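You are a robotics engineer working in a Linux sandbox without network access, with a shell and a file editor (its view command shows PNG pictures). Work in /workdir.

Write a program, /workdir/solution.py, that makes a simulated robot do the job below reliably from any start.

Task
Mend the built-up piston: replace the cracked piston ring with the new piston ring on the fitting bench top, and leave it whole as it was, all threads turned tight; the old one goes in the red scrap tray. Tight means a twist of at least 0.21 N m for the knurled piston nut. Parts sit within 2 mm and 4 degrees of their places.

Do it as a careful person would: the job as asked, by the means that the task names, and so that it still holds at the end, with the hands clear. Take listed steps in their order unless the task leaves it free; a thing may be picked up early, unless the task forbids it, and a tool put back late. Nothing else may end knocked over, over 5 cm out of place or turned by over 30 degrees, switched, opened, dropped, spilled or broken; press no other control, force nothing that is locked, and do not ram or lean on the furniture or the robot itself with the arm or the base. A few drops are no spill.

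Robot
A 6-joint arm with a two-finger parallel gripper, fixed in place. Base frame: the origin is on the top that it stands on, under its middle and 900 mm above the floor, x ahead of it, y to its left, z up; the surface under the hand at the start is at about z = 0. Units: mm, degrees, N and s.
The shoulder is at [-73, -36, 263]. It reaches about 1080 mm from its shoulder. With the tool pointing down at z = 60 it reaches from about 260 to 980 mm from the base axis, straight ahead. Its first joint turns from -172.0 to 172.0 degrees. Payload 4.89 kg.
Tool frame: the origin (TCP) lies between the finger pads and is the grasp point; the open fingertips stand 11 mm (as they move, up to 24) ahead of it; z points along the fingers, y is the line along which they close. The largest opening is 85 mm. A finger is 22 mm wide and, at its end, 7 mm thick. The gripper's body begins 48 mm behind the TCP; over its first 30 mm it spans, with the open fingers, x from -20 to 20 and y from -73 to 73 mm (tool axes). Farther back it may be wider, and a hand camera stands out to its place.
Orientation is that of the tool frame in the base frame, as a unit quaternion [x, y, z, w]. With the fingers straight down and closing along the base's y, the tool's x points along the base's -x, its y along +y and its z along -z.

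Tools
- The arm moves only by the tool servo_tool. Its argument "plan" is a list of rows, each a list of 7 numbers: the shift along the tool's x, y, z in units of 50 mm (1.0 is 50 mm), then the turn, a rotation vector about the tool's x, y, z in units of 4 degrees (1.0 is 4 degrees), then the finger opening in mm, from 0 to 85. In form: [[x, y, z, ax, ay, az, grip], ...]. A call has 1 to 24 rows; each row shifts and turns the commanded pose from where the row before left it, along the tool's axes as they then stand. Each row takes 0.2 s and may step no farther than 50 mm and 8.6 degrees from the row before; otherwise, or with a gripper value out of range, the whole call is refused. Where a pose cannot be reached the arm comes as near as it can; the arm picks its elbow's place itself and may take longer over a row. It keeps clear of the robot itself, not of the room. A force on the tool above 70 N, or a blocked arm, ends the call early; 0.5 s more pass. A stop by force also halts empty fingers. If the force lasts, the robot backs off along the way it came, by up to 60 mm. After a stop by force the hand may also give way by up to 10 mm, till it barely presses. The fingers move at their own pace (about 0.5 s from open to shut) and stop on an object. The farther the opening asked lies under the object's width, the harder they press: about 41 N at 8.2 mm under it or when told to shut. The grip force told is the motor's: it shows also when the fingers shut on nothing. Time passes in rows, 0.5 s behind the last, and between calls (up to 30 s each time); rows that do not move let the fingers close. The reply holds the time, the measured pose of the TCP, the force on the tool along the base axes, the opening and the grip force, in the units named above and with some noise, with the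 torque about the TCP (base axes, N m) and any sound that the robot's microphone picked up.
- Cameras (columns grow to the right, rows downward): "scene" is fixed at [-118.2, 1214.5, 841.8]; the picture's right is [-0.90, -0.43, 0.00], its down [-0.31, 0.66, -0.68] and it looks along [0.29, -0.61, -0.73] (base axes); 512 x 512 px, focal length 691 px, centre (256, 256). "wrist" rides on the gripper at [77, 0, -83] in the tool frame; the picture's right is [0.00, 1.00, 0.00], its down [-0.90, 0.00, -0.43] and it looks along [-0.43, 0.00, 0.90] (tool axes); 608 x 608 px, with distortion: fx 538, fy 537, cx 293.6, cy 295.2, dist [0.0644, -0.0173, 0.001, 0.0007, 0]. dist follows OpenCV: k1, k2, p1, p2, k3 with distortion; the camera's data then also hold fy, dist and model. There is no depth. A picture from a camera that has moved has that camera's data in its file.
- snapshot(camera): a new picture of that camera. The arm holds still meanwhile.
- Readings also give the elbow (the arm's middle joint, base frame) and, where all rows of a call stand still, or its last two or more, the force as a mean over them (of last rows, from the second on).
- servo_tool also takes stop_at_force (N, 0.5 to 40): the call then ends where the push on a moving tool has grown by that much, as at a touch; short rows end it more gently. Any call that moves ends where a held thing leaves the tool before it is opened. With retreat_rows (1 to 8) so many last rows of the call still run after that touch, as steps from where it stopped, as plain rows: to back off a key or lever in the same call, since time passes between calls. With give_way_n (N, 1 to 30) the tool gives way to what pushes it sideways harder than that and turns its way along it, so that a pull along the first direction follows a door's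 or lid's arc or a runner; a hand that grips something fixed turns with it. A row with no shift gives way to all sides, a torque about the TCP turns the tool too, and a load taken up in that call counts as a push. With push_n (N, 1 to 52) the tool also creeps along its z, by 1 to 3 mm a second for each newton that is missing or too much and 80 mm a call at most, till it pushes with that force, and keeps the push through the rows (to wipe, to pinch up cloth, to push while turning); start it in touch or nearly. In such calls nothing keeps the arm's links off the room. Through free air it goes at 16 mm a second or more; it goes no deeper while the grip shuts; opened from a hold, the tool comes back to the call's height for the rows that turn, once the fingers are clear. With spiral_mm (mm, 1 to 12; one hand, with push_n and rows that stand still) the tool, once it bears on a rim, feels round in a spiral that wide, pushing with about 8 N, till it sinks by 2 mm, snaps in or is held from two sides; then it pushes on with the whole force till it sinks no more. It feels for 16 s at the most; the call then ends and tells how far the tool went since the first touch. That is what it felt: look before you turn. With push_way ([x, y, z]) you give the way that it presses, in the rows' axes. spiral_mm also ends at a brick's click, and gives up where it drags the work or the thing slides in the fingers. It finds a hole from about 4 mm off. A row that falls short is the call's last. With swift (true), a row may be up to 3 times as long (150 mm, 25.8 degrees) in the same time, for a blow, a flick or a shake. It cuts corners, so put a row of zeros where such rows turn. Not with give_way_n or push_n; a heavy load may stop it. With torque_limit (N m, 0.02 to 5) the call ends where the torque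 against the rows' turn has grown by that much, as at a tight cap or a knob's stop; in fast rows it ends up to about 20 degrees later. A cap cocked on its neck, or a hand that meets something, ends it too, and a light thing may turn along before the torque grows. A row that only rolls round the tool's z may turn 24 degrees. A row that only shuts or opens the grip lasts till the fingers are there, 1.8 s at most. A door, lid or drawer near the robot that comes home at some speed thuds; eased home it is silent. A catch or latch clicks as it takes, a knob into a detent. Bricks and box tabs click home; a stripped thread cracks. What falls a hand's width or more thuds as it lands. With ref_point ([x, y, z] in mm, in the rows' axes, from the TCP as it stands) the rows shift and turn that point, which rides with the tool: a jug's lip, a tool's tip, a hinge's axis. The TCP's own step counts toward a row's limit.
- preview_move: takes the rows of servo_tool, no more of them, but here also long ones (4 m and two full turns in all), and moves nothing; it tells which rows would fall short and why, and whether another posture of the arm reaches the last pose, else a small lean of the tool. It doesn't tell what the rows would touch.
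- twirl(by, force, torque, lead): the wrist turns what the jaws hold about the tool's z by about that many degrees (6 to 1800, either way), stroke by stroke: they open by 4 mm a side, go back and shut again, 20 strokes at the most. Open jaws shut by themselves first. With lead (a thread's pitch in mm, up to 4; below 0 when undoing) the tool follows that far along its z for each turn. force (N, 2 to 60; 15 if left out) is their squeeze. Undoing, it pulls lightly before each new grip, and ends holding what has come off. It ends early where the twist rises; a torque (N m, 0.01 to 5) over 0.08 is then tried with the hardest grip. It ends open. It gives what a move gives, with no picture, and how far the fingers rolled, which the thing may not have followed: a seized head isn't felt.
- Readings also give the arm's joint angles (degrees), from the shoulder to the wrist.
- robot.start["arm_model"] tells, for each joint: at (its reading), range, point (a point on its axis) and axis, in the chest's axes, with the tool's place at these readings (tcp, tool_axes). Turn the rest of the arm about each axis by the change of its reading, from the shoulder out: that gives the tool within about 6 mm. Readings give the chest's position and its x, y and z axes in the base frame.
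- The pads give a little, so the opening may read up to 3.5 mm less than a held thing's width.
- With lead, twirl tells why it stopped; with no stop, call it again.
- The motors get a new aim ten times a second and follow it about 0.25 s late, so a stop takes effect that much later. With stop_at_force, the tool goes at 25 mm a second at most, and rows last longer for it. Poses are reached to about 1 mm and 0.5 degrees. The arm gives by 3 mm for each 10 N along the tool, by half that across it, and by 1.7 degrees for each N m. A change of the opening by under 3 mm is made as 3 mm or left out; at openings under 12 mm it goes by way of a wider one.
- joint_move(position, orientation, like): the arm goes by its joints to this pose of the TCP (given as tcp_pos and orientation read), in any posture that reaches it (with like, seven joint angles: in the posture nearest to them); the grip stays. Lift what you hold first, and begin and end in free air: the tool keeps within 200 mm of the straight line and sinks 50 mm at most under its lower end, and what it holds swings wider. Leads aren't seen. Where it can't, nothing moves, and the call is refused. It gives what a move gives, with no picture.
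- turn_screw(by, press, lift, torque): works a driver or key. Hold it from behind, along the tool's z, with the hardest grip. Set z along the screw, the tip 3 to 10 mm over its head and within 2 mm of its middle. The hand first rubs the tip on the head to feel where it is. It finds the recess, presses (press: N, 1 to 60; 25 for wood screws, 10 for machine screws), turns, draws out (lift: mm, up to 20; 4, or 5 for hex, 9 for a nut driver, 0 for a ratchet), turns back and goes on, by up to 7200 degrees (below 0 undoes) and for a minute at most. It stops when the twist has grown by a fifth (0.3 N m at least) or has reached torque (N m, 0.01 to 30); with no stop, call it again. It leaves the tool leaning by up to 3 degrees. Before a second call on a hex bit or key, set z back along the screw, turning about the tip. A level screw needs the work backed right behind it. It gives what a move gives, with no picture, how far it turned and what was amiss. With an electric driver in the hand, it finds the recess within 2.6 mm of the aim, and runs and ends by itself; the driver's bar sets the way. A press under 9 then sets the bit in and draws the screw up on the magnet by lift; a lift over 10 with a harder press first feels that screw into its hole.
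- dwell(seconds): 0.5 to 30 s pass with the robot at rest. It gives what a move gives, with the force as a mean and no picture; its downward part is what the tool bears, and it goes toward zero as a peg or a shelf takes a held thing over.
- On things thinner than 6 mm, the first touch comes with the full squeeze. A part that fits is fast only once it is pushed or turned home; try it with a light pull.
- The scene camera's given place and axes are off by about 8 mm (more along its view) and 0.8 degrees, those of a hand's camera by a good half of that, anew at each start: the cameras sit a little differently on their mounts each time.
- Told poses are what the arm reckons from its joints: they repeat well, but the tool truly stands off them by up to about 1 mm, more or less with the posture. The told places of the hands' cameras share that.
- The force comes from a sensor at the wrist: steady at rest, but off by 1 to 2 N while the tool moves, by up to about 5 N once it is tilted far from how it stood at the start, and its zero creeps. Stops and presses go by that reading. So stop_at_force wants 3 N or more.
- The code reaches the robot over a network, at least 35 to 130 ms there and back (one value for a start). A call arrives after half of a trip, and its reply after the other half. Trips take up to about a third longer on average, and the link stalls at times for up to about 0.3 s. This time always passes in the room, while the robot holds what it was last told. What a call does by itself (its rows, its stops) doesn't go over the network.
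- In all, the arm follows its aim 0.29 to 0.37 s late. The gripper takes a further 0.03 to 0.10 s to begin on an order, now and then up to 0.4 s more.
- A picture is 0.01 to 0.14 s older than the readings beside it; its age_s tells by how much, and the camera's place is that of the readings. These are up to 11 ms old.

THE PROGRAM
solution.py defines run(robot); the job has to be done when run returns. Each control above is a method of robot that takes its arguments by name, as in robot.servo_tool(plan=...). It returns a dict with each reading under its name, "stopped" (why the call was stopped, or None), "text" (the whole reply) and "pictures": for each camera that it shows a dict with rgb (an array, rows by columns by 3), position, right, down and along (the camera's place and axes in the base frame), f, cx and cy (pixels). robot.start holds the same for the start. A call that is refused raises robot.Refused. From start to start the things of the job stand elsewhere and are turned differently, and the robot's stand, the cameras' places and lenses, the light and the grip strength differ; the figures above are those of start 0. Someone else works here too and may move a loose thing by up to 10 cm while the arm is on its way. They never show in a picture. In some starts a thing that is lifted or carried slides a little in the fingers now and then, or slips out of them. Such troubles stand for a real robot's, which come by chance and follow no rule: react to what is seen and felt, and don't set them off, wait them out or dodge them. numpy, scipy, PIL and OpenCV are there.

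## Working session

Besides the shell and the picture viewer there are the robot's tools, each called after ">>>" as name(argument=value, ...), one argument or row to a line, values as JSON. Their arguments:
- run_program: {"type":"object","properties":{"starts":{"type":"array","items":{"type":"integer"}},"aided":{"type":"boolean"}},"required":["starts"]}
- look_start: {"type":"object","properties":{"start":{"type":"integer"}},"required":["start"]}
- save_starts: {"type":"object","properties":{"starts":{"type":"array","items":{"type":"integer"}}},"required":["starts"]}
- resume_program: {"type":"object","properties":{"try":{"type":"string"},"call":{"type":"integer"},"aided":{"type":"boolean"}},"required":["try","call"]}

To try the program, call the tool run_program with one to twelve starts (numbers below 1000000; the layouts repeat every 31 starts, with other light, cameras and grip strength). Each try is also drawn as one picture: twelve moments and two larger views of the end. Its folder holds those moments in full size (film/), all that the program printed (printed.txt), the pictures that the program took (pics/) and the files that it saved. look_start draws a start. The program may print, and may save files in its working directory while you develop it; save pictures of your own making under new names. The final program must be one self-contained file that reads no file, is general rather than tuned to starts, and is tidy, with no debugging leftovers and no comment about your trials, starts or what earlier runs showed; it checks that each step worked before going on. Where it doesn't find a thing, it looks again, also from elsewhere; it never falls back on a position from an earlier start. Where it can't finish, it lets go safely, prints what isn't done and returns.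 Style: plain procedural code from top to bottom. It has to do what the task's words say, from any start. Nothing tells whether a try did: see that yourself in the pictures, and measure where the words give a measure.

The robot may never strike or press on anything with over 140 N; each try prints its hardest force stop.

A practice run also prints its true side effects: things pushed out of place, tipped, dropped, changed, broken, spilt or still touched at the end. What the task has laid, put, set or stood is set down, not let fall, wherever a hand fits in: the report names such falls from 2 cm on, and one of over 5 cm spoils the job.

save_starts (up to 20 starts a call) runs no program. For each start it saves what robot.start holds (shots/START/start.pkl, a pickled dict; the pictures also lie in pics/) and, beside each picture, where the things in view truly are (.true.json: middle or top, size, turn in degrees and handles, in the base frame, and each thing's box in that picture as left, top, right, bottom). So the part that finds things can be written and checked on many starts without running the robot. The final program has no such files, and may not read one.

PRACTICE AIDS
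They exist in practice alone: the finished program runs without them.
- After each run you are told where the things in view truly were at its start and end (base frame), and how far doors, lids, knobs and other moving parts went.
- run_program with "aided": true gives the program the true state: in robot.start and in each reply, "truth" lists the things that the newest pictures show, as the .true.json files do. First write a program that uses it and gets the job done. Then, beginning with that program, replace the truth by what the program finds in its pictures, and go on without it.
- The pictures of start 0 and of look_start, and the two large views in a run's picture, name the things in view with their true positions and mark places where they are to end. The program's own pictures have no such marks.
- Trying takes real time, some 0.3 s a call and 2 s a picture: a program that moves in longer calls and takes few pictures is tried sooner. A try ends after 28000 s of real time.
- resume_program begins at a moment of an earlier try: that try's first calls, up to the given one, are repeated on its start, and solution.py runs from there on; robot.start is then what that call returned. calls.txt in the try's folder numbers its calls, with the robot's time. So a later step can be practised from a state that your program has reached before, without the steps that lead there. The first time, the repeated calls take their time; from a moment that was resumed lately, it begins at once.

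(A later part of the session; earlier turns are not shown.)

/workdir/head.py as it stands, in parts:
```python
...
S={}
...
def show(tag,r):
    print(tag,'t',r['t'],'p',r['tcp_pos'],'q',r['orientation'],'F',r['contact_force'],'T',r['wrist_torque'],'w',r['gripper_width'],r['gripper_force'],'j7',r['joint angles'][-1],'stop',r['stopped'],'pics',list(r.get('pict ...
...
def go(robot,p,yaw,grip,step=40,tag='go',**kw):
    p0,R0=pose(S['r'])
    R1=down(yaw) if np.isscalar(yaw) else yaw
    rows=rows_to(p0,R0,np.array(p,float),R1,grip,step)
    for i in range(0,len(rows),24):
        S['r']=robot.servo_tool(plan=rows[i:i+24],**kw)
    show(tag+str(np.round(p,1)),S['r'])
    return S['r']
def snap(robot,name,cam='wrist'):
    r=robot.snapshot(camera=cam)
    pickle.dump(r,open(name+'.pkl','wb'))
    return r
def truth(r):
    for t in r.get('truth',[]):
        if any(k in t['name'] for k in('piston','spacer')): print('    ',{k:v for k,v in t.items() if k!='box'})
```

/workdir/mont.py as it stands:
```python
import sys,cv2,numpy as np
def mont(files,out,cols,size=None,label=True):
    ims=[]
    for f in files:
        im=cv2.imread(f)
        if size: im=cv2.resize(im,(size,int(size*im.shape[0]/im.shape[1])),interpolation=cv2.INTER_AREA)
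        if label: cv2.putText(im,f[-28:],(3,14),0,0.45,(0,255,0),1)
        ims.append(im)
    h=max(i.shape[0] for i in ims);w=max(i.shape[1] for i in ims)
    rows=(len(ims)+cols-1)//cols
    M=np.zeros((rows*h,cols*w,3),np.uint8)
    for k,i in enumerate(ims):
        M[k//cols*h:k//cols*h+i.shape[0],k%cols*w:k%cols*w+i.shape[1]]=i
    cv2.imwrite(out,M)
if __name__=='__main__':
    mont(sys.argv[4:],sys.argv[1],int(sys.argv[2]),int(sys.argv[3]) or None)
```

View /workdir/runs/003_start0/film.png

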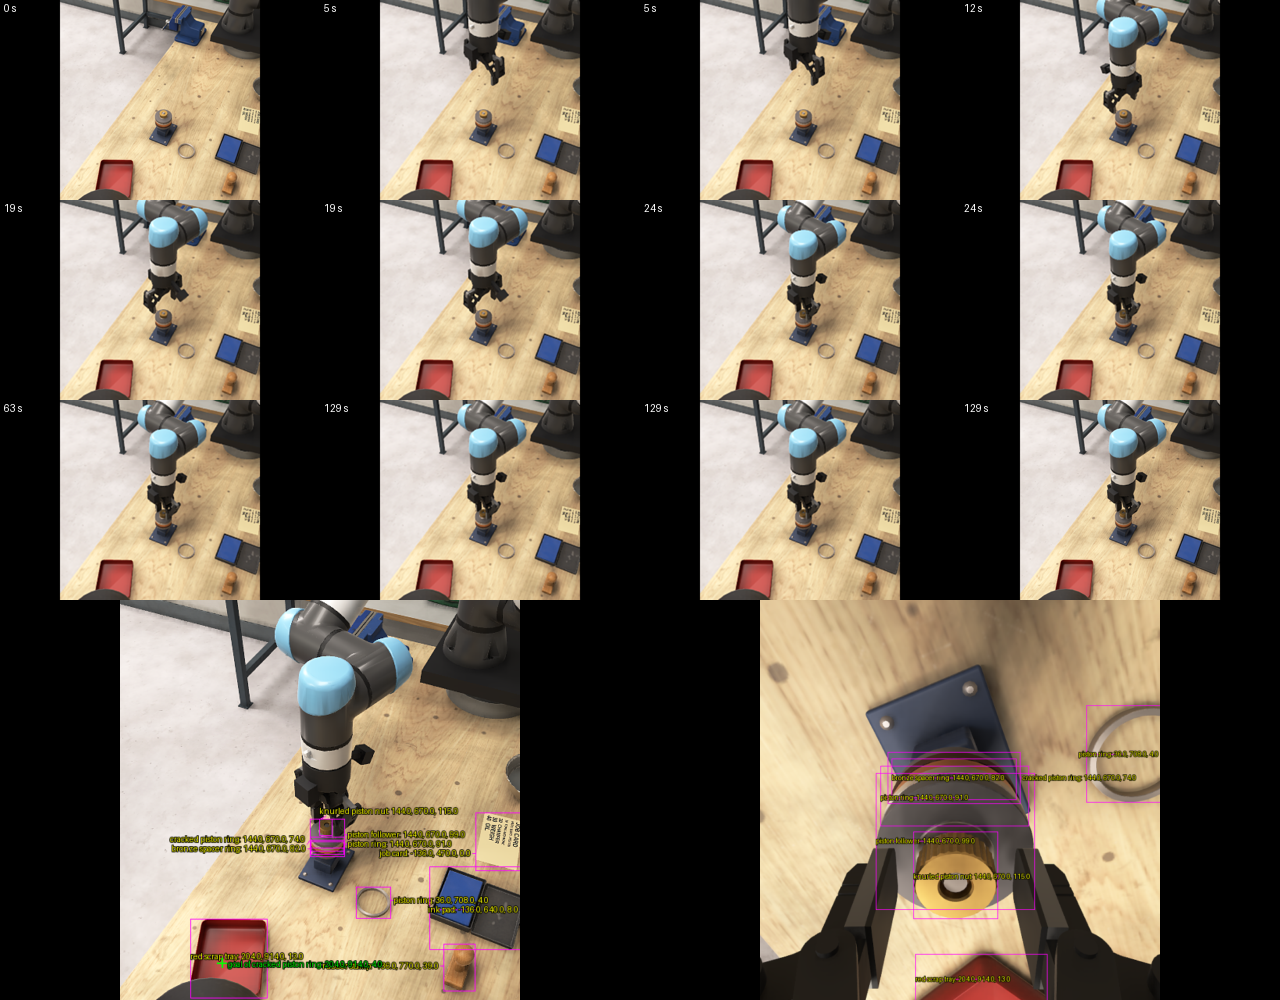

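```bash
cd /workdir; python3 mont.py v/a.png 3 0 runs/003_start0/pics/{004,008,012,016,023,029}_wrist.png; python3 -c "
import pickle
r=pickle.load(open('runs/003_start0/b0.pkl','rb'));print(r['taken'],r['text']); print({k:v for k,v in r['pictures']['wrist'].items() if k!='rgb'})"
```

```text
 taken
{'position': array([116.8, 597.4, 253.4]), 'right': array([-0.9286,  0.3712,  0.0016]), 'down': array([0.3353, 0.8369, 0.4328]), 'along': array([ 0.1593,  0.4024, -0.9015]), 'f': 538.0, 'cx': 293.6, 'cy': 295.2, 'fy': 537.0, 'dist': array([ 0.0644, -0.0173,  0.001 ,  0.0007,  0.    ]), 'model': 'radial', 'age_s': 0.044}
```

View /workdir/v/a.png

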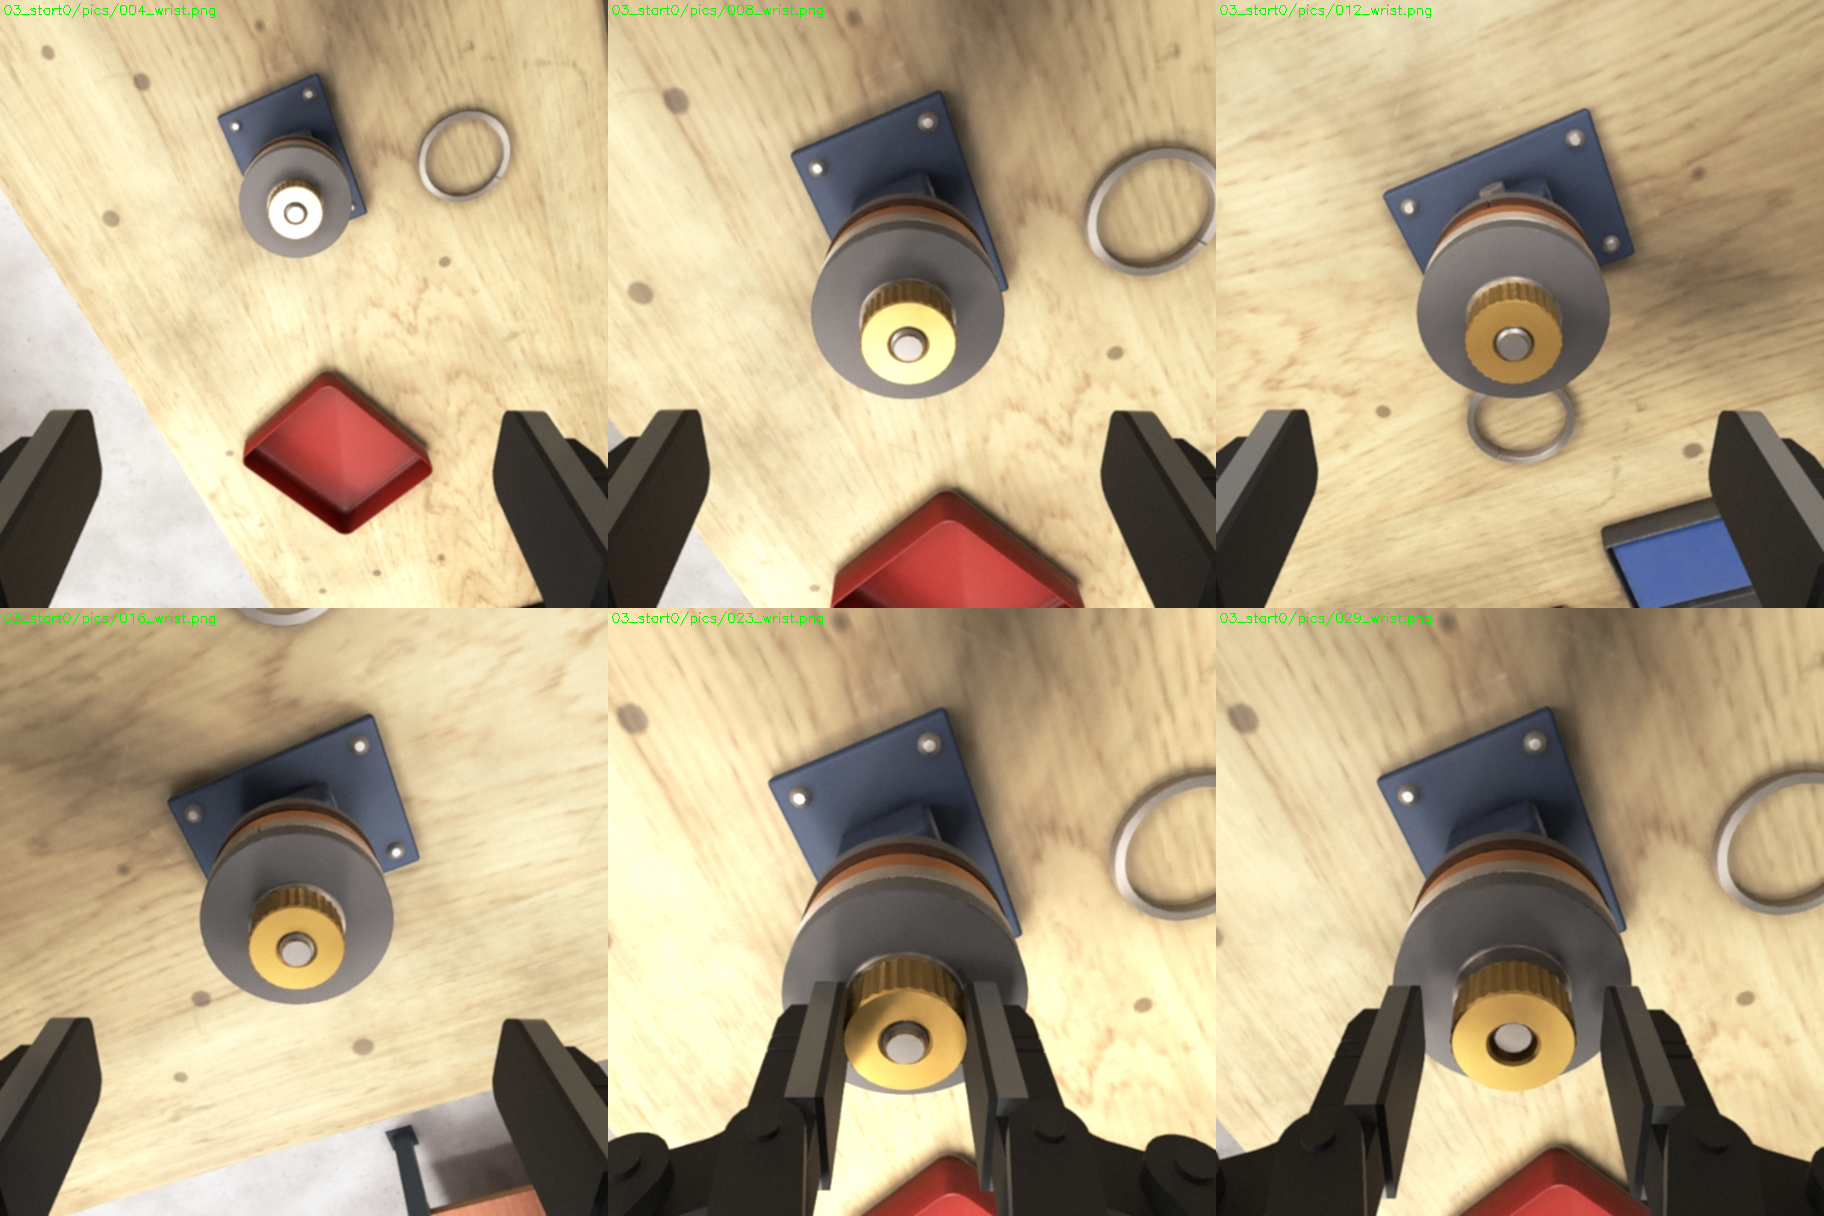

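```bash
cd /workdir; cat >> head.py <<'E'
def tip(w):
    y=37-(85-w)/2
    return 11+np.sqrt(57.5**2-y*y)-44
def hold(robot,grip,n=3,**kw):
    S['r']=robot.servo_tool(plan=[[0,0,0,0,0,0,grip]]*n,**kw); show('hold',S['r']); return S['r']
E
cat head.py > solution.py; cat >> solution.py <<'E'
def run(robot):
    S['r']=r=robot.start
    c=np.array([144,670.])
    yaw=np.degrees(np.arctan2(c[1],c[0]))-10
    r=robot.twirl(by=-1800,force=20,lead=-1.5); S['r']=r; print(r['text'])
    truth(snap(robot,'e'))
    if r['gripper_width']>35:
        r=robot.twirl(by=-1800,force=20,lead=-1.5); S['r']=r; print(r['text'])
        truth(snap(robot,'e2'))
    go(robot,[*c,190],yaw,20,step=10)
    truth(snap(robot,'f'))
    spots=[np.array(x) for x in([150,500.],[60,560],[150,410],[50,460])]
    go(robot,[*spots[0],190],yaw,20)
    go(robot,[*spots[0],40],yaw,20)
    r=go(robot,[*spots[0],15],yaw,20,step=5,stop_at_force=4); print(r['text'])
    truth(snap(robot,'g'))
    hold(robot,50)
    go(robot,[*spots[0],80],yaw,50); truth(snap(robot,'h'))
    go(robot,[*spots[0],180],yaw,85)
    for k,(zb,w) in enumerate([(94,60),(87,61),(77,59)]):
        go(robot,[*c,180],yaw,78); truth(snap(robot,'p%d'%k))
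        go(robot,[*c,150],yaw,78)
        go(robot,[*c,zb+2+tip(w)],yaw,78,step=10); snap(robot,'q%d'%k)
        hold(robot,w-6); truth(snap(robot,'r%d'%k))
        go(robot,[*c,180],yaw,w-6,step=8); truth(snap(robot,'s%d'%k))
        go(robot,[*spots[k+1],180],yaw,w-6)
        go(robot,[*spots[k+1],40],yaw,w-6)
        r=go(robot,[*spots[k+1],10],yaw,w-6,step=5,stop_at_force=4)
        truth(snap(robot,'t%d'%k))
        hold(robot,78)
        go(robot,[*spots[k+1],80],yaw,78); truth(snap(robot,'u%d'%k))
        go(robot,[*spots[k+1],180],yaw,85)
    go(robot,[*c,180],yaw,78); truth(snap(robot,'p3'))
    go(robot,[*c,130],yaw,78); truth(snap(robot,'p4'))
    go(robot,[*c,250],yaw,78)
    go(robot,[100,520,300],yaw,85); snap(robot,'all'); snap(robot,'sc','scene')
E
```

```text
(no output)
```

>>> resume_program(
  try="003_start0",
  call=22,
  aided=true,
)

```text
start 0: the program ran to its end; ended at 302 s after 73 calls; force stops 0; side effects: none; picture: runs/004_start0/film.png
truly, at the start (base frame, mm): piston ring middle [36.0, 708.0, 4.0], turned 40.0 degrees; bronze spacer ring middle [144.0, 670.0, 82.0], turned 90.0 degrees; piston ring middle [144.0, 670.0, 90.0], turned 90.0 degrees; piston follower middle [144.0, 670.0, 99.0], turned 90.0 degrees; knurled piston nut middle [144.0, 670.0, 110.0], turned 90.0 degrees; cracked piston ring middle [144.0, 670.0, 74.0], turned 90.0 degrees; scrap tray top [204.0, 914.0, 4.0], turned 115.0 degrees; ear defenders middle [-296.0, 490.0, 418.0], turned -90.0 degrees; steel parts dish middle [-176.0, 300.0, 21.0], turned 90.0 degrees; job card middle [-136.0, 470.0, 0.0], turned 96.0 degrees; ink pad middle [-136.0, 640.0, 8.0], turned 90.0 degrees
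truly, at the end (base frame, mm): piston ring middle [36.0, 708.0, 4.0], turned 40.0 degrees; bronze spacer ring middle [50.0, 460.0, 5.0], turned 85.0 degrees; piston ring middle [150.0, 410.0, 4.0], turned 86.0 degrees; piston follower middle [60.0, 560.0, 5.0], turned 84.0 degrees; knurled piston nut middle [151.0, 500.0, 7.0], turned 103.0 degrees; cracked piston ring middle [145.0, 670.0, 74.0], turned 90.0 degrees; scrap tray top [204.0, 914.0, 4.0], turned 115.0 degrees; job card middle [-136.0, 470.0, 0.0], turned 96.0 degrees; ink pad middle [-136.0, 640.0, 8.0], turned 90.0 degrees; rubber stamp middle [-136.0, 770.0, 39.0], turned 90.0 degrees
truly, parts that move: vice jaw slides from 0 (shut) to 80 (open) mm: 0 at the start, 0 to 0 on the way, 0 at the end
0]}
go[ 50 460 180] t 295.5 p [50.1, 459.5, 180.3] q [-0.56, 0.829, 0.001, 0.0] F [0.0, -0.8, -0.1] T [0.09, 0.02, 0.01] w 85.1 0.0 j7 6.1 stop None pics []
go[144. 670. 180.] t 297.4 p [145.4, 671.0, 178.8] q [-0.556, 0.831, -0.004, 0.0] F [0.4, -0.9, -0.7] T [0.11, 0.05, 0.01] w 78.1 0.1 j7 3.9 stop None pics []
     {'name': 'piston ring', 'centre': [36.0, 708.0, 4.0], 'size': [61.0, 61.0, 7.0], 'yaw': 40.0, 'tilt': 0, 'foot_top_z': [0.0, 7.0]}
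     {'name': 'bronze spacer ring', 'centre': [50.0, 460.0, 5.0], 'size': [59.0, 59.0, 10.0], 'yaw': 85.0, 'tilt': 0, 'foot_top_z': [0.0, 10.0]}
     {'name': 'piston ring', 'centre': [150.0, 410.0, 4.0], 'size': [61.0, 61.0, 7.0], 'yaw': 86.0, 'tilt': 0, 'foot_top_z': [0.0, 7.0]}
     {'name': 'piston follower', 'centre': [60.0, 560.0, 5.0], 'size': [60.0, 60.0, 10.0], 'yaw': 84.0, 'tilt': 0, 'foot_top_z': [0.0, 10.0]}
     {'name': 'knurled piston nut', 'centre': [151.0, 500.0, 7.0], 'size': [28.0, 27.0, 13.0], 'yaw': 103.0, 'tilt': 0, 'foot_top_z': [0.0, 13.0]}
     {'name': 'cracked piston ring', 'centre': [145.0, 670.0, 74.0], 'size': [61.0, 61.0, 7.0], 'yaw': 90.0, 'tilt': 0, 'foot_top_z': [70.0, 77.0]}
go[144. 670. 130.] t 298.6 p [143.8, 669.5, 130.0] q [-0.56, 0.829, 0.002, 0.001] F [0.5, -0.1, 0.7] T [0.01, 0.06, 0.02] w 78.1 0.1 j7 3.3 stop None pics []
     {'name': 'piston ring', 'centre': [36.0, 708.0, 4.0], 'size': [61.0, 61.0, 7.0], 'yaw': 40.0, 'tilt': 0, 'foot_top_z': [0.0, 7.0]}
     {'name': 'bronze spacer ring', 'centre': [50.0, 460.0, 5.0], 'size': [59.0, 59.0, 10.0], 'yaw': 85.0, 'tilt': 0, 'foot_top_z': [0.0, 10.0]}
     {'name': 'piston ring', 'centre': [150.0, 410.0, 4.0], 'size': [61.0, 61.0, 7.0], 'yaw': 86.0, 'tilt': 0, 'foot_top_z': [0.0, 7.0]}
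     {'name': 'piston follower', 'centre': [60.0, 560.0, 5.0], 'size': [60.0, 60.0, 10.0], 'yaw': 84.0, 'tilt': 0, 'foot_top_z': [0.0, 10.0]}
     {'name': 'knurled piston nut', 'centre': [151.0, 500.0, 7.0], 'size': [28.0, 27.0, 13.0], 'yaw': 103.0, 'tilt': 0, 'foot_top_z': [0.0, 13.0]}
     {'name': 'cracked piston ring', 'centre': [145.0, 670.0, 74.0], 'size': [61.0, 61.0, 7.0], 'yaw': 90.0, 'tilt': 0, 'foot_top_z': [70.0, 77.0]}
go[144. 670. 250.] t 300.3 p [143.8, 670.4, 250.8] q [-0.556, 0.831, -0.001, -0.002] F [0.3, -0.4, -0.6] T [0.04, 0.05, 0.02] w 78.1 0.0 j7 3.9 stop None pics []
go[100 520 300] t 302.0 p [100.6, 519.3, 298.9] q [-0.56, 0.829, 0.001, 0.001] F [0.2, -0.1, 0.0] T [0.0, 0.06, 0.03] w 85.1 0.1 j7 2.5 stop None pics []
```

```bash
cd /workdir; grep -v "^     {" runs/004_start0/printed.txt | grep -v "^chest\|^elbow\|^joint" | cut -c1-200 | head -90; cat > pk.py <<'E'
import sys,pickle,cv2,numpy as np
d=sys.argv[1]; cols=int(sys.argv[2]); ims=[]
for n in sys.argv[3:]:
    r=pickle.load(open(f'runs/{d}/{n}.pkl','rb')); p=list(r['pictures'].values())[0]
    im=cv2.resize(p['rgb'][...,::-1].copy(),(608,608)); cv2.putText(im,n,(3,16),0,0.6,(0,255,0),2); ims.append(im)
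while len(ims)%cols: ims.append(ims[0]*0)
cv2.imwrite('v/a.png',np.vstack([np.hstack(ims[i:i+cols]) for i in range(0,len(ims),cols)]))
E
python3 pk.py 004_start0 3 f h s0 p1 s1 p2 s2 p4 all
```

```text
t: 194.7
tcp_pos: [143.6, 670.3, 138.9]
orientation: [0.945, 0.327, -0.002, -0.002]
contact_force: [-0.6, -0.5, 0.0]
mean force: [-0.28, -0.52, -0.1]
wrist_torque: [0.07, -0.08, -0.02]
gripper_width: 41.3
gripper_force: 0.1
fingers rolled: -870.0
strokes: 6
t: 225.1
tcp_pos: [143.5, 669.9, 144.9]
orientation: [0.946, 0.324, 0.001, 0.002]
contact_force: [0.0, -0.6, -0.8]
wrist_torque: [0.08, 0.0, -0.02]
gripper_width: 26.9
gripper_force: 40.9
fingers rolled: -360.0
strokes: 3
stopped: it has come off its thread and is still held
go[144. 670. 190.] t 229.8 p [143.3, 670.4, 190.9] q [-0.56, 0.829, -0.001, -0.001] F [0.4, -0.7, -1.5] T [0.09, 0.06, -0.02] w 26.9 24.8 j7 3.4 stop None pics []
go[150. 500. 190.] t 231.6 p [150.5, 499.5, 189.4] q [-0.557, 0.83, 0.003, 0.001] F [-0.2, 0.1, -0.5] T [-0.02, 0.01, 0.0] w 26.9 24.9 j7 -3.4 stop None pics []
go[150. 500.  40.] t 233.3 p [150.6, 499.3, 39.6] q [-0.561, 0.828, -0.002, 0.0] F [-0.4, -0.8, 0.0] T [0.11, -0.05, 0.01] w 26.9 24.4 j7 -3.7 stop None pics []
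go[150. 500.  15.] t 234.9 p [150.3, 500.9, 28.8] q [-0.557, 0.831, -0.002, 0.0] F [0.2, -0.1, 1.0] T [0.0, 0.06, 0.02] w 26.9 25.6 j7 -3.1 stop stopped in row 4: the force on the tool changed by as m
t: 234.9
tcp_pos: [150.3, 500.9, 28.8]
orientation: [-0.557, 0.831, -0.002, 0.0]
contact_force: [0.2, -0.1, 1.0]
wrist_torque: [0.0, 0.06, 0.02]
gripper_width: 26.9
gripper_force: 25.6
stopped in row 4: the force on the tool changed by as much as was asked; the commanded pose now lies on the row's line, as far along as the tool got
hold t 236.5 p [150.7, 499.9, 28.6] q [-0.557, 0.831, -0.002, 0.0] F [0.4, -0.2, 0.0] T [0.03, 0.06, 0.01] w 49.9 0.0 j7 -3.2 stop None pics []
go[150. 500.  80.] t 237.8 p [148.8, 500.2, 79.9] q [-0.557, 0.831, -0.002, 0.0] F [-0.2, -0.8, -0.4] T [0.1, -0.02, 0.01] w 49.9 0.1 j7 -3.0 stop None pics []
go[150. 500. 180.] t 239.2 p [150.3, 499.2, 180.6] q [-0.561, 0.828, 0.002, 0.001] F [0.6, -0.3, -0.6] T [0.04, 0.1, -0.01] w 85.1 0.0 j7 -3.8 stop None pics []
go[144. 670. 180.] t 241.1 p [143.7, 669.8, 179.3] q [-0.558, 0.83, 0.0, 0.0] F [0.4, -1.2, -0.1] T [0.13, 0.06, 0.0] w 78.1 0.0 j7 3.5 stop None pics []
go[144. 670. 150.] t 242.2 p [144.3, 669.9, 150.8] q [-0.557, 0.83, -0.001, -0.001] F [0.4, -0.5, 0.9] T [0.06, 0.05, 0.02] w 78.1 0.0 j7 3.7 stop None pics []
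go[144. 670. 115.] t 243.8 p [144.4, 670.6, 115.2] q [-0.561, 0.828, 0.0, 0.0] F [0.4, -0.2, 1.1] T [0.02, 0.06, 0.03] w 78.1 0.0 j7 3.2 stop None pics []
hold t 245.4 p [144.3, 670.7, 115.3] q [-0.561, 0.828, 0.0, 0.0] F [0.6, -0.1, 0.9] T [0.02, 0.1, 0.02] w 60.2 24.1 j7 3.2 stop None pics []
go[144. 670. 180.] t 248.0 p [144.4, 669.7, 179.9] q [-0.557, 0.831, 0.001, 0.001] F [0.8, -0.3, -2.1] T [0.04, 0.12, -0.01] w 60.2 24.7 j7 3.7 stop None pics []
go[ 60 560 180] t 249.7 p [59.2, 559.6, 180.0] q [-0.557, 0.831, 0.001, 0.001] F [0.8, -0.7, -1.9] T [0.11, 0.13, 0.01] w 60.2 23.9 j7 8.5 stop None pics []
go[ 60 560  40] t 251.1 p [60.2, 559.8, 39.7] q [-0.561, 0.828, -0.004, -0.004] F [0.5, -0.4, 0.3] T [0.05, 0.09, 0.02] w 54.4 0.0 j7 7.9 stop stopped in row 4: the held thing left the tool; the comma
go[ 60 560  10] t 252.6 p [60.3, 560.2, 28.5] q [-0.561, 0.828, -0.003, -0.004] F [1.0, -0.7, 1.8] T [0.05, 0.14, 0.02] w 54.4 0.1 j7 7.9 stop stopped in row 5: the force on the tool changed by as muc
hold t 254.3 p [60.3, 560.1, 28.5] q [-0.561, 0.828, -0.002, -0.003] F [0.6, -0.2, 0.0] T [0.02, 0.08, 0.01] w 78.4 0.1 j7 7.9 stop None pics []
go[ 60 560  80] t 255.4 p [60.0, 559.5, 79.6] q [-0.557, 0.831, 0.002, 0.002] F [-0.2, -0.6, -0.5] T [0.08, -0.03, -0.01] w 78.4 0.1 j7 8.5 stop None pics []
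go[ 60 560 180] t 256.9 p [59.4, 559.6, 180.5] q [-0.557, 0.831, 0.0, -0.001] F [0.3, -0.2, 0.1] T [0.01, 0.05, 0.0] w 85.1 0.0 j7 8.5 stop None pics []
go[144. 670. 180.] t 258.4 p [144.5, 671.2, 179.5] q [-0.56, 0.829, -0.004, -0.001] F [-0.2, -0.7, -0.3] T [0.08, -0.02, 0.02] w 78.4 0.2 j7 3.4 stop None pics []
go[144. 670. 150.] t 259.5 p [143.7, 670.1, 150.3] q [-0.556, 0.831, 0.002, 0.002] F [0.7, -0.5, 0.0] T [0.06, 0.11, 0.03] w 78.4 0.0 j7 3.8 stop None pics []
go[144.  670.  107.8] t 261.2 p [143.8, 670.4, 107.7] q [-0.56, 0.828, 0.002, 0.001] F [-0.4, -0.6, 0.3] T [0.07, -0.04, 0.03] w 78.4 0.1 j7 3.3 stop None pics []
hold t 263.0 p [143.8, 670.3, 107.7] q [-0.56, 0.828, 0.002, 0.001] F [0.0, -0.6, 0.6] T [0.08, 0.03, 0.01] w 60.5 20.6 j7 3.3 stop None pics []
go[144. 670. 180.] t 265.9 p [143.9, 669.9, 180.1] q [-0.556, 0.831, -0.001, -0.003] F [-0.2, -0.7, -0.8] T [0.1, -0.03, 0.01] w 60.5 20.1 j7 3.8 stop None pics []
go[150 410 180] t 268.1 p [150.3, 409.5, 178.6] q [-0.56, 0.829, 0.001, 0.003] F [-0.1, -0.1, -0.8] T [0.0, 0.01, 0.01] w 60.5 19.8 j7 -9.2 stop None pics []
go[150 410  40] t 269.6 p [150.5, 410.2, 39.9] q [-0.556, 0.831, -0.001, 0.0] F [0.3, -0.4, 0.0] T [0.03, 0.04, 0.03] w 60.5 19.6 j7 -8.6 stop None pics []
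go[150 410  10] t 271.4 p [149.5, 409.7, 21.0] q [-0.56, 0.829, -0.001, 0.0] F [0.3, -0.1, -0.3] T [0.01, 0.05, 0.02] w 60.5 19.6 j7 -9.0 stop stopped in row 6: the force on the tool changed by as muc
hold t 273.1 p [149.5, 409.7, 21.1] q [-0.56, 0.829, -0.001, 0.0] F [0.3, -0.1, 0.0] T [0.01, 0.05, 0.02] w 78.4 0.1 j7 -9.0 stop None pics []
go[150 410  80] t 274.3 p [150.4, 409.9, 80.1] q [-0.56, 0.829, 0.003, -0.001] F [0.4, -1.0, -0.3] T [0.14, 0.07, -0.01] w 78.4 0.0 j7 -9.4 stop None pics []
go[150 410 180] t 275.7 p [150.5, 410.3, 180.6] q [-0.556, 0.831, -0.001, 0.001] F [-0.4, -0.9, -1.0] T [0.12, -0.05, 0.0] w 85.1 0.0 j7 -8.6 stop None pics []
go[144. 670. 180.] t 277.9 p [142.9, 670.4, 178.6] q [-0.56, 0.829, -0.001, -0.002] F [0.2, -0.8, -0.3] T [0.12, 0.03, 0.0] w 78.4 0.0 j7 3.5 stop None pics []
go[144. 670. 150.] t 278.9 p [144.3, 670.4, 150.3] q [-0.556, 0.831, 0.0, -0.001] F [0.2, -1.4, 0.1] T [0.19, 0.04, 0.01] w 78.4 0.0 j7 3.8 stop None pics []
go[144.  670.   98.3] t 280.9 p [144.3, 670.3, 98.6] q [-0.56, 0.829, -0.001, 0.004] F [-0.2, -0.1, 0.2] T [-0.01, -0.01, 0.01] w 78.4 0.0 j7 3.4 stop None pics []
hold t 282.5 p [144.3, 670.4, 98.1] q [-0.56, 0.829, 0.0, 0.003] F [-0.3, -0.8, 0.5] T [0.11, -0.01, 0.01] w 59.2 24.0 j7 3.4 stop None pics []
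go[144. 670. 180.] t 285.5 p [143.8, 669.4, 179.4] q [-0.56, 0.829, 0.001, -0.001] F [0.4, -0.4, -1.1] T [0.06, 0.07, -0.01] w 59.2 23.6 j7 3.3 stop None pics []
go[ 50 460 180] t 287.6 p [49.4, 460.3, 180.0] q [-0.556, 0.831, -0.001, 0.002] F [0.1, 0.2, -0.5] T [-0.04, 0.02, 0.01] w 58.9 23.1 j7 6.9 stop None pics []
go[ 50 460  40] t 289.1 p [49.0, 460.0, 40.1] q [-0.56, 0.828, 0.002, -0.001] F [0.1, -0.2, -0.5] T [0.02, 0.03, 0.02] w 58.9 23.3 j7 6.3 stop None pics []
go[ 50 460  10] t 291.3 p [49.8, 460.5, 21.0] q [-0.556, 0.831, 0.001, 0.0] F [-0.2, -0.8, 0.8] T [0.14, -0.04, 0.02] w 58.9 23.3 j7 6.7 stop stopped in row 6: the force on the tool changed by as much
hold t 292.9 p [49.8, 460.5, 21.0] q [-0.556, 0.831, 0.0, -0.001] F [-0.3, -1.0, 0.2] T [0.14, -0.04, 0.02] w 78.1 0.0 j7 6.7 stop None pics []
go[ 50 460  80] t 294.0 p [49.8, 459.9, 80.2] q [-0.56, 0.829, 0.001, 0.0] F [-0.3, 0.2, -1.1] T [-0.04, -0.03, 0.01] w 78.1 0.2 j7 6.2 stop None pics []
go[ 50 460 180] t 295.5 p [50.1, 459.5, 180.3] q [-0.56, 0.829, 0.001, 0.0] F [0.0, -0.8, -0.1] T [0.09, 0.02, 0.01] w 85.1 0.0 j7 6.1 stop None pics []
go[144. 670. 180.] t 297.4 p [145.4, 671.0, 178.8] q [-0.556, 0.831, -0.004, 0.0] F [0.4, -0.9, -0.7] T [0.11, 0.05, 0.01] w 78.1 0.1 j7 3.9 stop None pics []
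go[144. 670. 130.] t 298.6 p [143.8, 669.5, 130.0] q [-0.56, 0.829, 0.002, 0.001] F [0.5, -0.1, 0.7] T [0.01, 0.06, 0.02] w 78.1 0.1 j7 3.3 stop None pics []
go[144. 670. 250.] t 300.3 p [143.8, 670.4, 250.8] q [-0.556, 0.831, -0.001, -0.002] F [0.3, -0.4, -0.6] T [0.04, 0.05, 0.02] w 78.1 0.0 j7 3.9 stop None pics []
go[100 520 300] t 302.0 p [100.6, 519.3, 298.9] q [-0.56, 0.829, 0.001, 0.001] F [0.2, -0.1, 0.0] T [0.0, 0.06, 0.03] w 85.1 0.1 j7 2.5 stop None pics []
```

View /workdir/v/a.png

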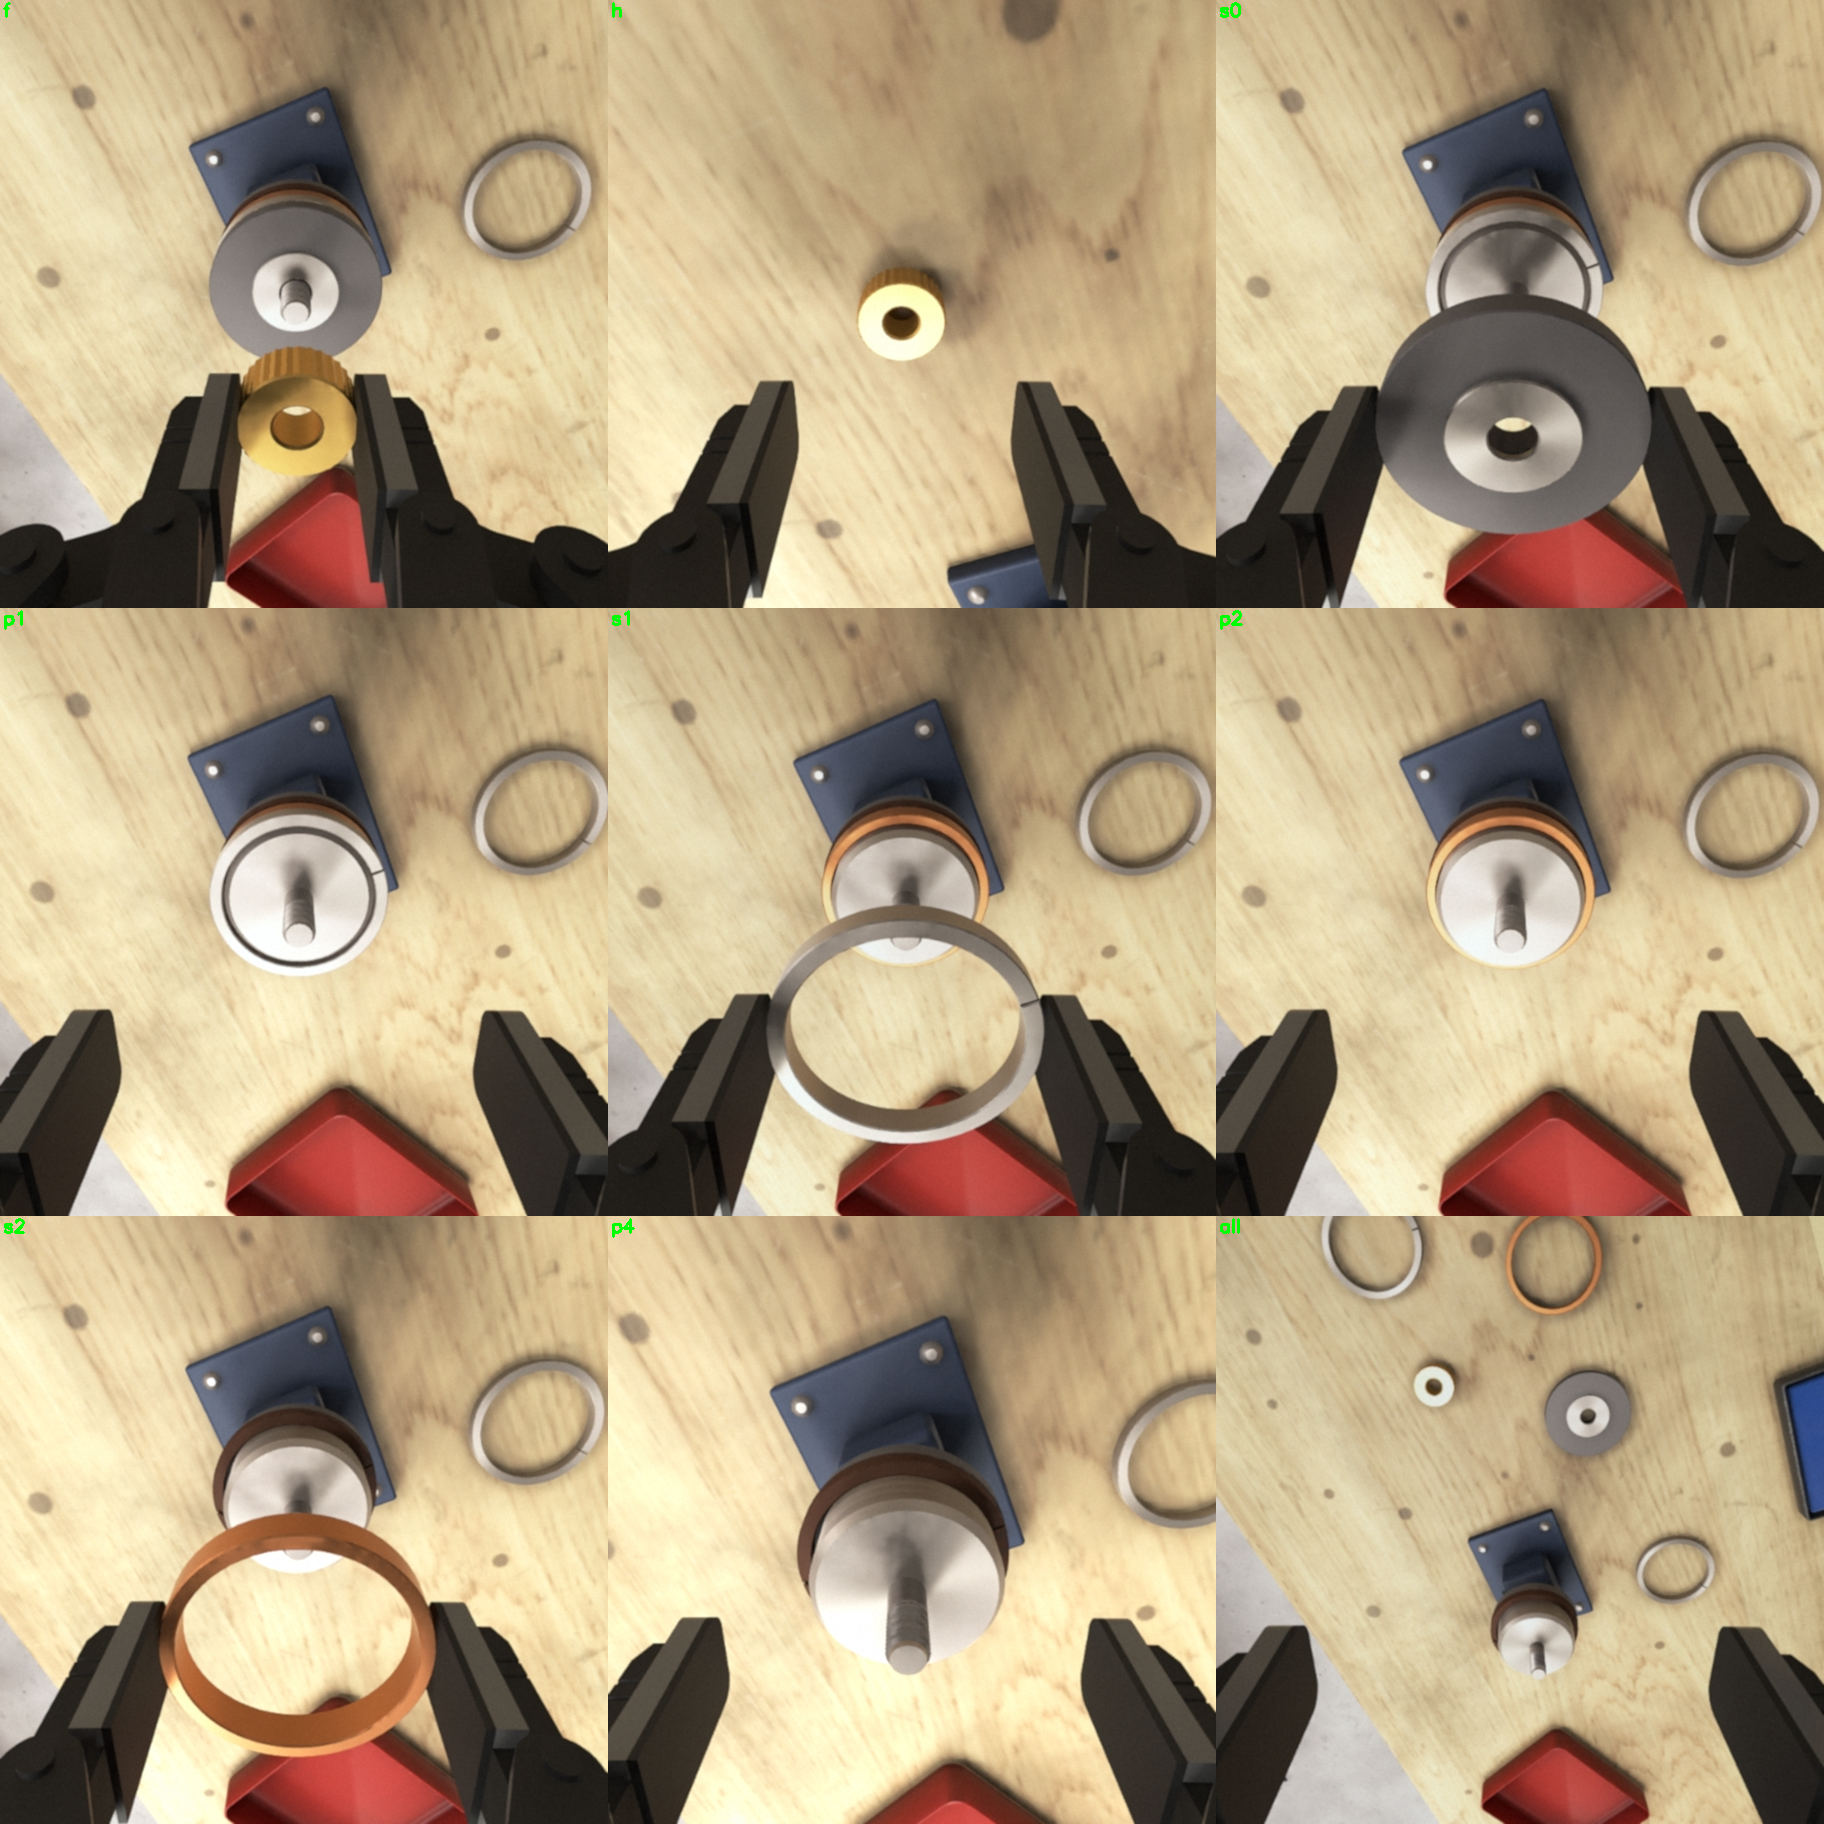

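```bash
cd /workdir; cat > m1.py <<'E'
import pickle,numpy as np,cv2
from scipy.spatial.transform import Rotation as Rot
from scipy.optimize import least_squares
from scipy.ndimage import map_coordinates
def load(d,n): return pickle.load(open(f'runs/{d}/{n}.pkl','rb'))['pictures']['wrist']
def frame(p,cal):
    R=np.array([p['right'],p['down'],p['along']]).T
    return np.array(p['position'])+R@cal[:3], R@Rot.from_rotvec(np.radians(cal[3:6])).as_matrix()
def proj(p,cal,P):
    C,R=frame(p,cal); q=(P-C)@R; x,y=q[...,0]/q[...,2],q[...,1]/q[...,2]
    k1,k2,p1,p2,k3=p['dist']; r2=x*x+y*y; g=1+r2*(k1+r2*(k2+r2*k3))
    return np.stack([p['f']*(x*g+2*p1*x*y+p2*(r2+2*x*x))+p['cx'],p['fy']*(y*g+p1*(r2+2*y*y)+2*p2*x*y)+p['cy']],-1)
def ortho(p,cal,c,z,half,res):
    g=np.arange(-half,half+1e-6,res); X,Y=np.meshgrid(g,g)
    uv=proj(p,cal,np.stack([c[0]+X,c[1]+Y,np.full_like(X,z)],-1)).astype(np.float32)
    return cv2.remap(p['rgb'],uv[...,0],uv[...,1],cv2.INTER_CUBIC)
def featcal(pics,c):
    cal=np.zeros(6)
    for it in range(2):
        O=[cv2.cvtColor(ortho(p,cal,c,0,200,0.6),cv2.COLOR_RGB2GRAY) for p in pics]
        O=[np.clip(128+6*(cv2.GaussianBlur(o.astype(np.float32),(0,0),1)-cv2.GaussianBlur(o.astype(np.float32),(0,0),6)),0,255).astype(np.uint8) for o in O]
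        M=[]
        for i in range(len(pics)):
            pts=cv2.goodFeaturesToTrack(O[i],400,0.003,14)
            for j in range(i+1,len(pics)):
                for (x,y) in pts[:,0].astype(int):
                    h=16;s=22 if it==0 else 5
                    if min(x,y)<h+s or max(x,y)>=O[i].shape[0]-h-s: continue
                    r=cv2.matchTemplate(O[j][y-h-s:y+h+s+1,x-h-s:x+h+s+1],O[i][y-h:y+h+1,x-h:x+h+1],cv2.TM_CCOEFF_NORMED)
                    _,v,_,(a,b)=cv2.minMaxLoc(r)
                    if v<0.75 or min(a,b)<1 or max(a,b)>2*s-1: continue
                    dx=a-s+0.5*(r[b,a-1]-r[b,a+1])/(r[b,a-1]-2*v+r[b,a+1]); dy=b-s+0.5*(r[b-1,a]-r[b+1,a])/(r[b-1,a]-2*v+r[b+1,a])
                    A=np.array([c[0]-200+x*.6,c[1]-200+y*.6,0]);B=A+[dx*.6,dy*.6,0]
                    M.append((i,j,proj(pics[i],cal,A),proj(pics[j],cal,B)))
        def ray(p,uv):
            return np.r_[cv2.undistortPoints(uv.reshape(1,1,2),np.array([[p['f'],0,p['cx']],[0,p['fy'],p['cy']],[0,0,1]]),p['dist']).ravel(),1]
        I=np.array([m[0] for m in M]);J=np.array([m[1] for m in M]);ra=np.array([ray(pics[m[0]],m[2]) for m in M]);rb=np.array([ray(pics[m[1]],m[3]) for m in M])
        def res(cal):
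            F=[frame(p,cal) for p in pics];C=np.array([f[0] for f in F]);R=np.array([f[1] for f in F])
            def hit(I,r):
                d=np.einsum('nij,nj->ni',R[I],r);return (C[I]-d*(C[I][:,2]/d[:,2])[:,None])[:,:2]
            return (hit(I,ra)-hit(J,rb)).ravel()
        s=least_squares(res,cal,loss='cauchy',f_scale=1 if it==0 else .2);cal=s.x
        print(len(M),cal.round(2),np.median(np.abs(s.fun)))
    return cal
if __name__=='__main__':
    pics=[load('003_start0',n) for n in('a300','b0','b1','b2','c')]
    cal=featcal(pics,(144,670))
    np.save('cal0.npy',cal)
    ims=[]
    for d,n,z in [('003_start0','b0',104),('003_start0','b1',104),('003_start0','b2',104),('003_start0','b0',117),('003_start0','b1',117),('003_start0','b2',117),('004_start0','p1',94),('004_start0','p4',94),('004_start0','p4',117)]:
        o=ortho(load(d,n),cal,(144,670),z,36,0.12)[...,::-1].copy()
        for r in {104:(30,),117:(14,5),94:(30.5,25)}[z]:
            for a in np.arange(0,6.283,.1): cv2.circle(o,(int(300+r/.12*np.cos(a)+.5),int(300+r/.12*np.sin(a)+.5)),1,(0,0,255),-1)
        ims.append(o)
    cv2.imwrite('v/a.png',np.vstack([np.hstack(ims[i:i+3]) for i in (0,3,6)]))
E
time python3 m1.py
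```

```text
1057 [ 6.32 -1.69  2.47  0.36 -2.26  4.76] 0.18458721260368804
974 [13.08 -0.97  2.83  0.34 -4.41  9.3 ] 0.15339600111188645
real	0m3.881s
user	0m3.623s
sys	0m0.529s
```

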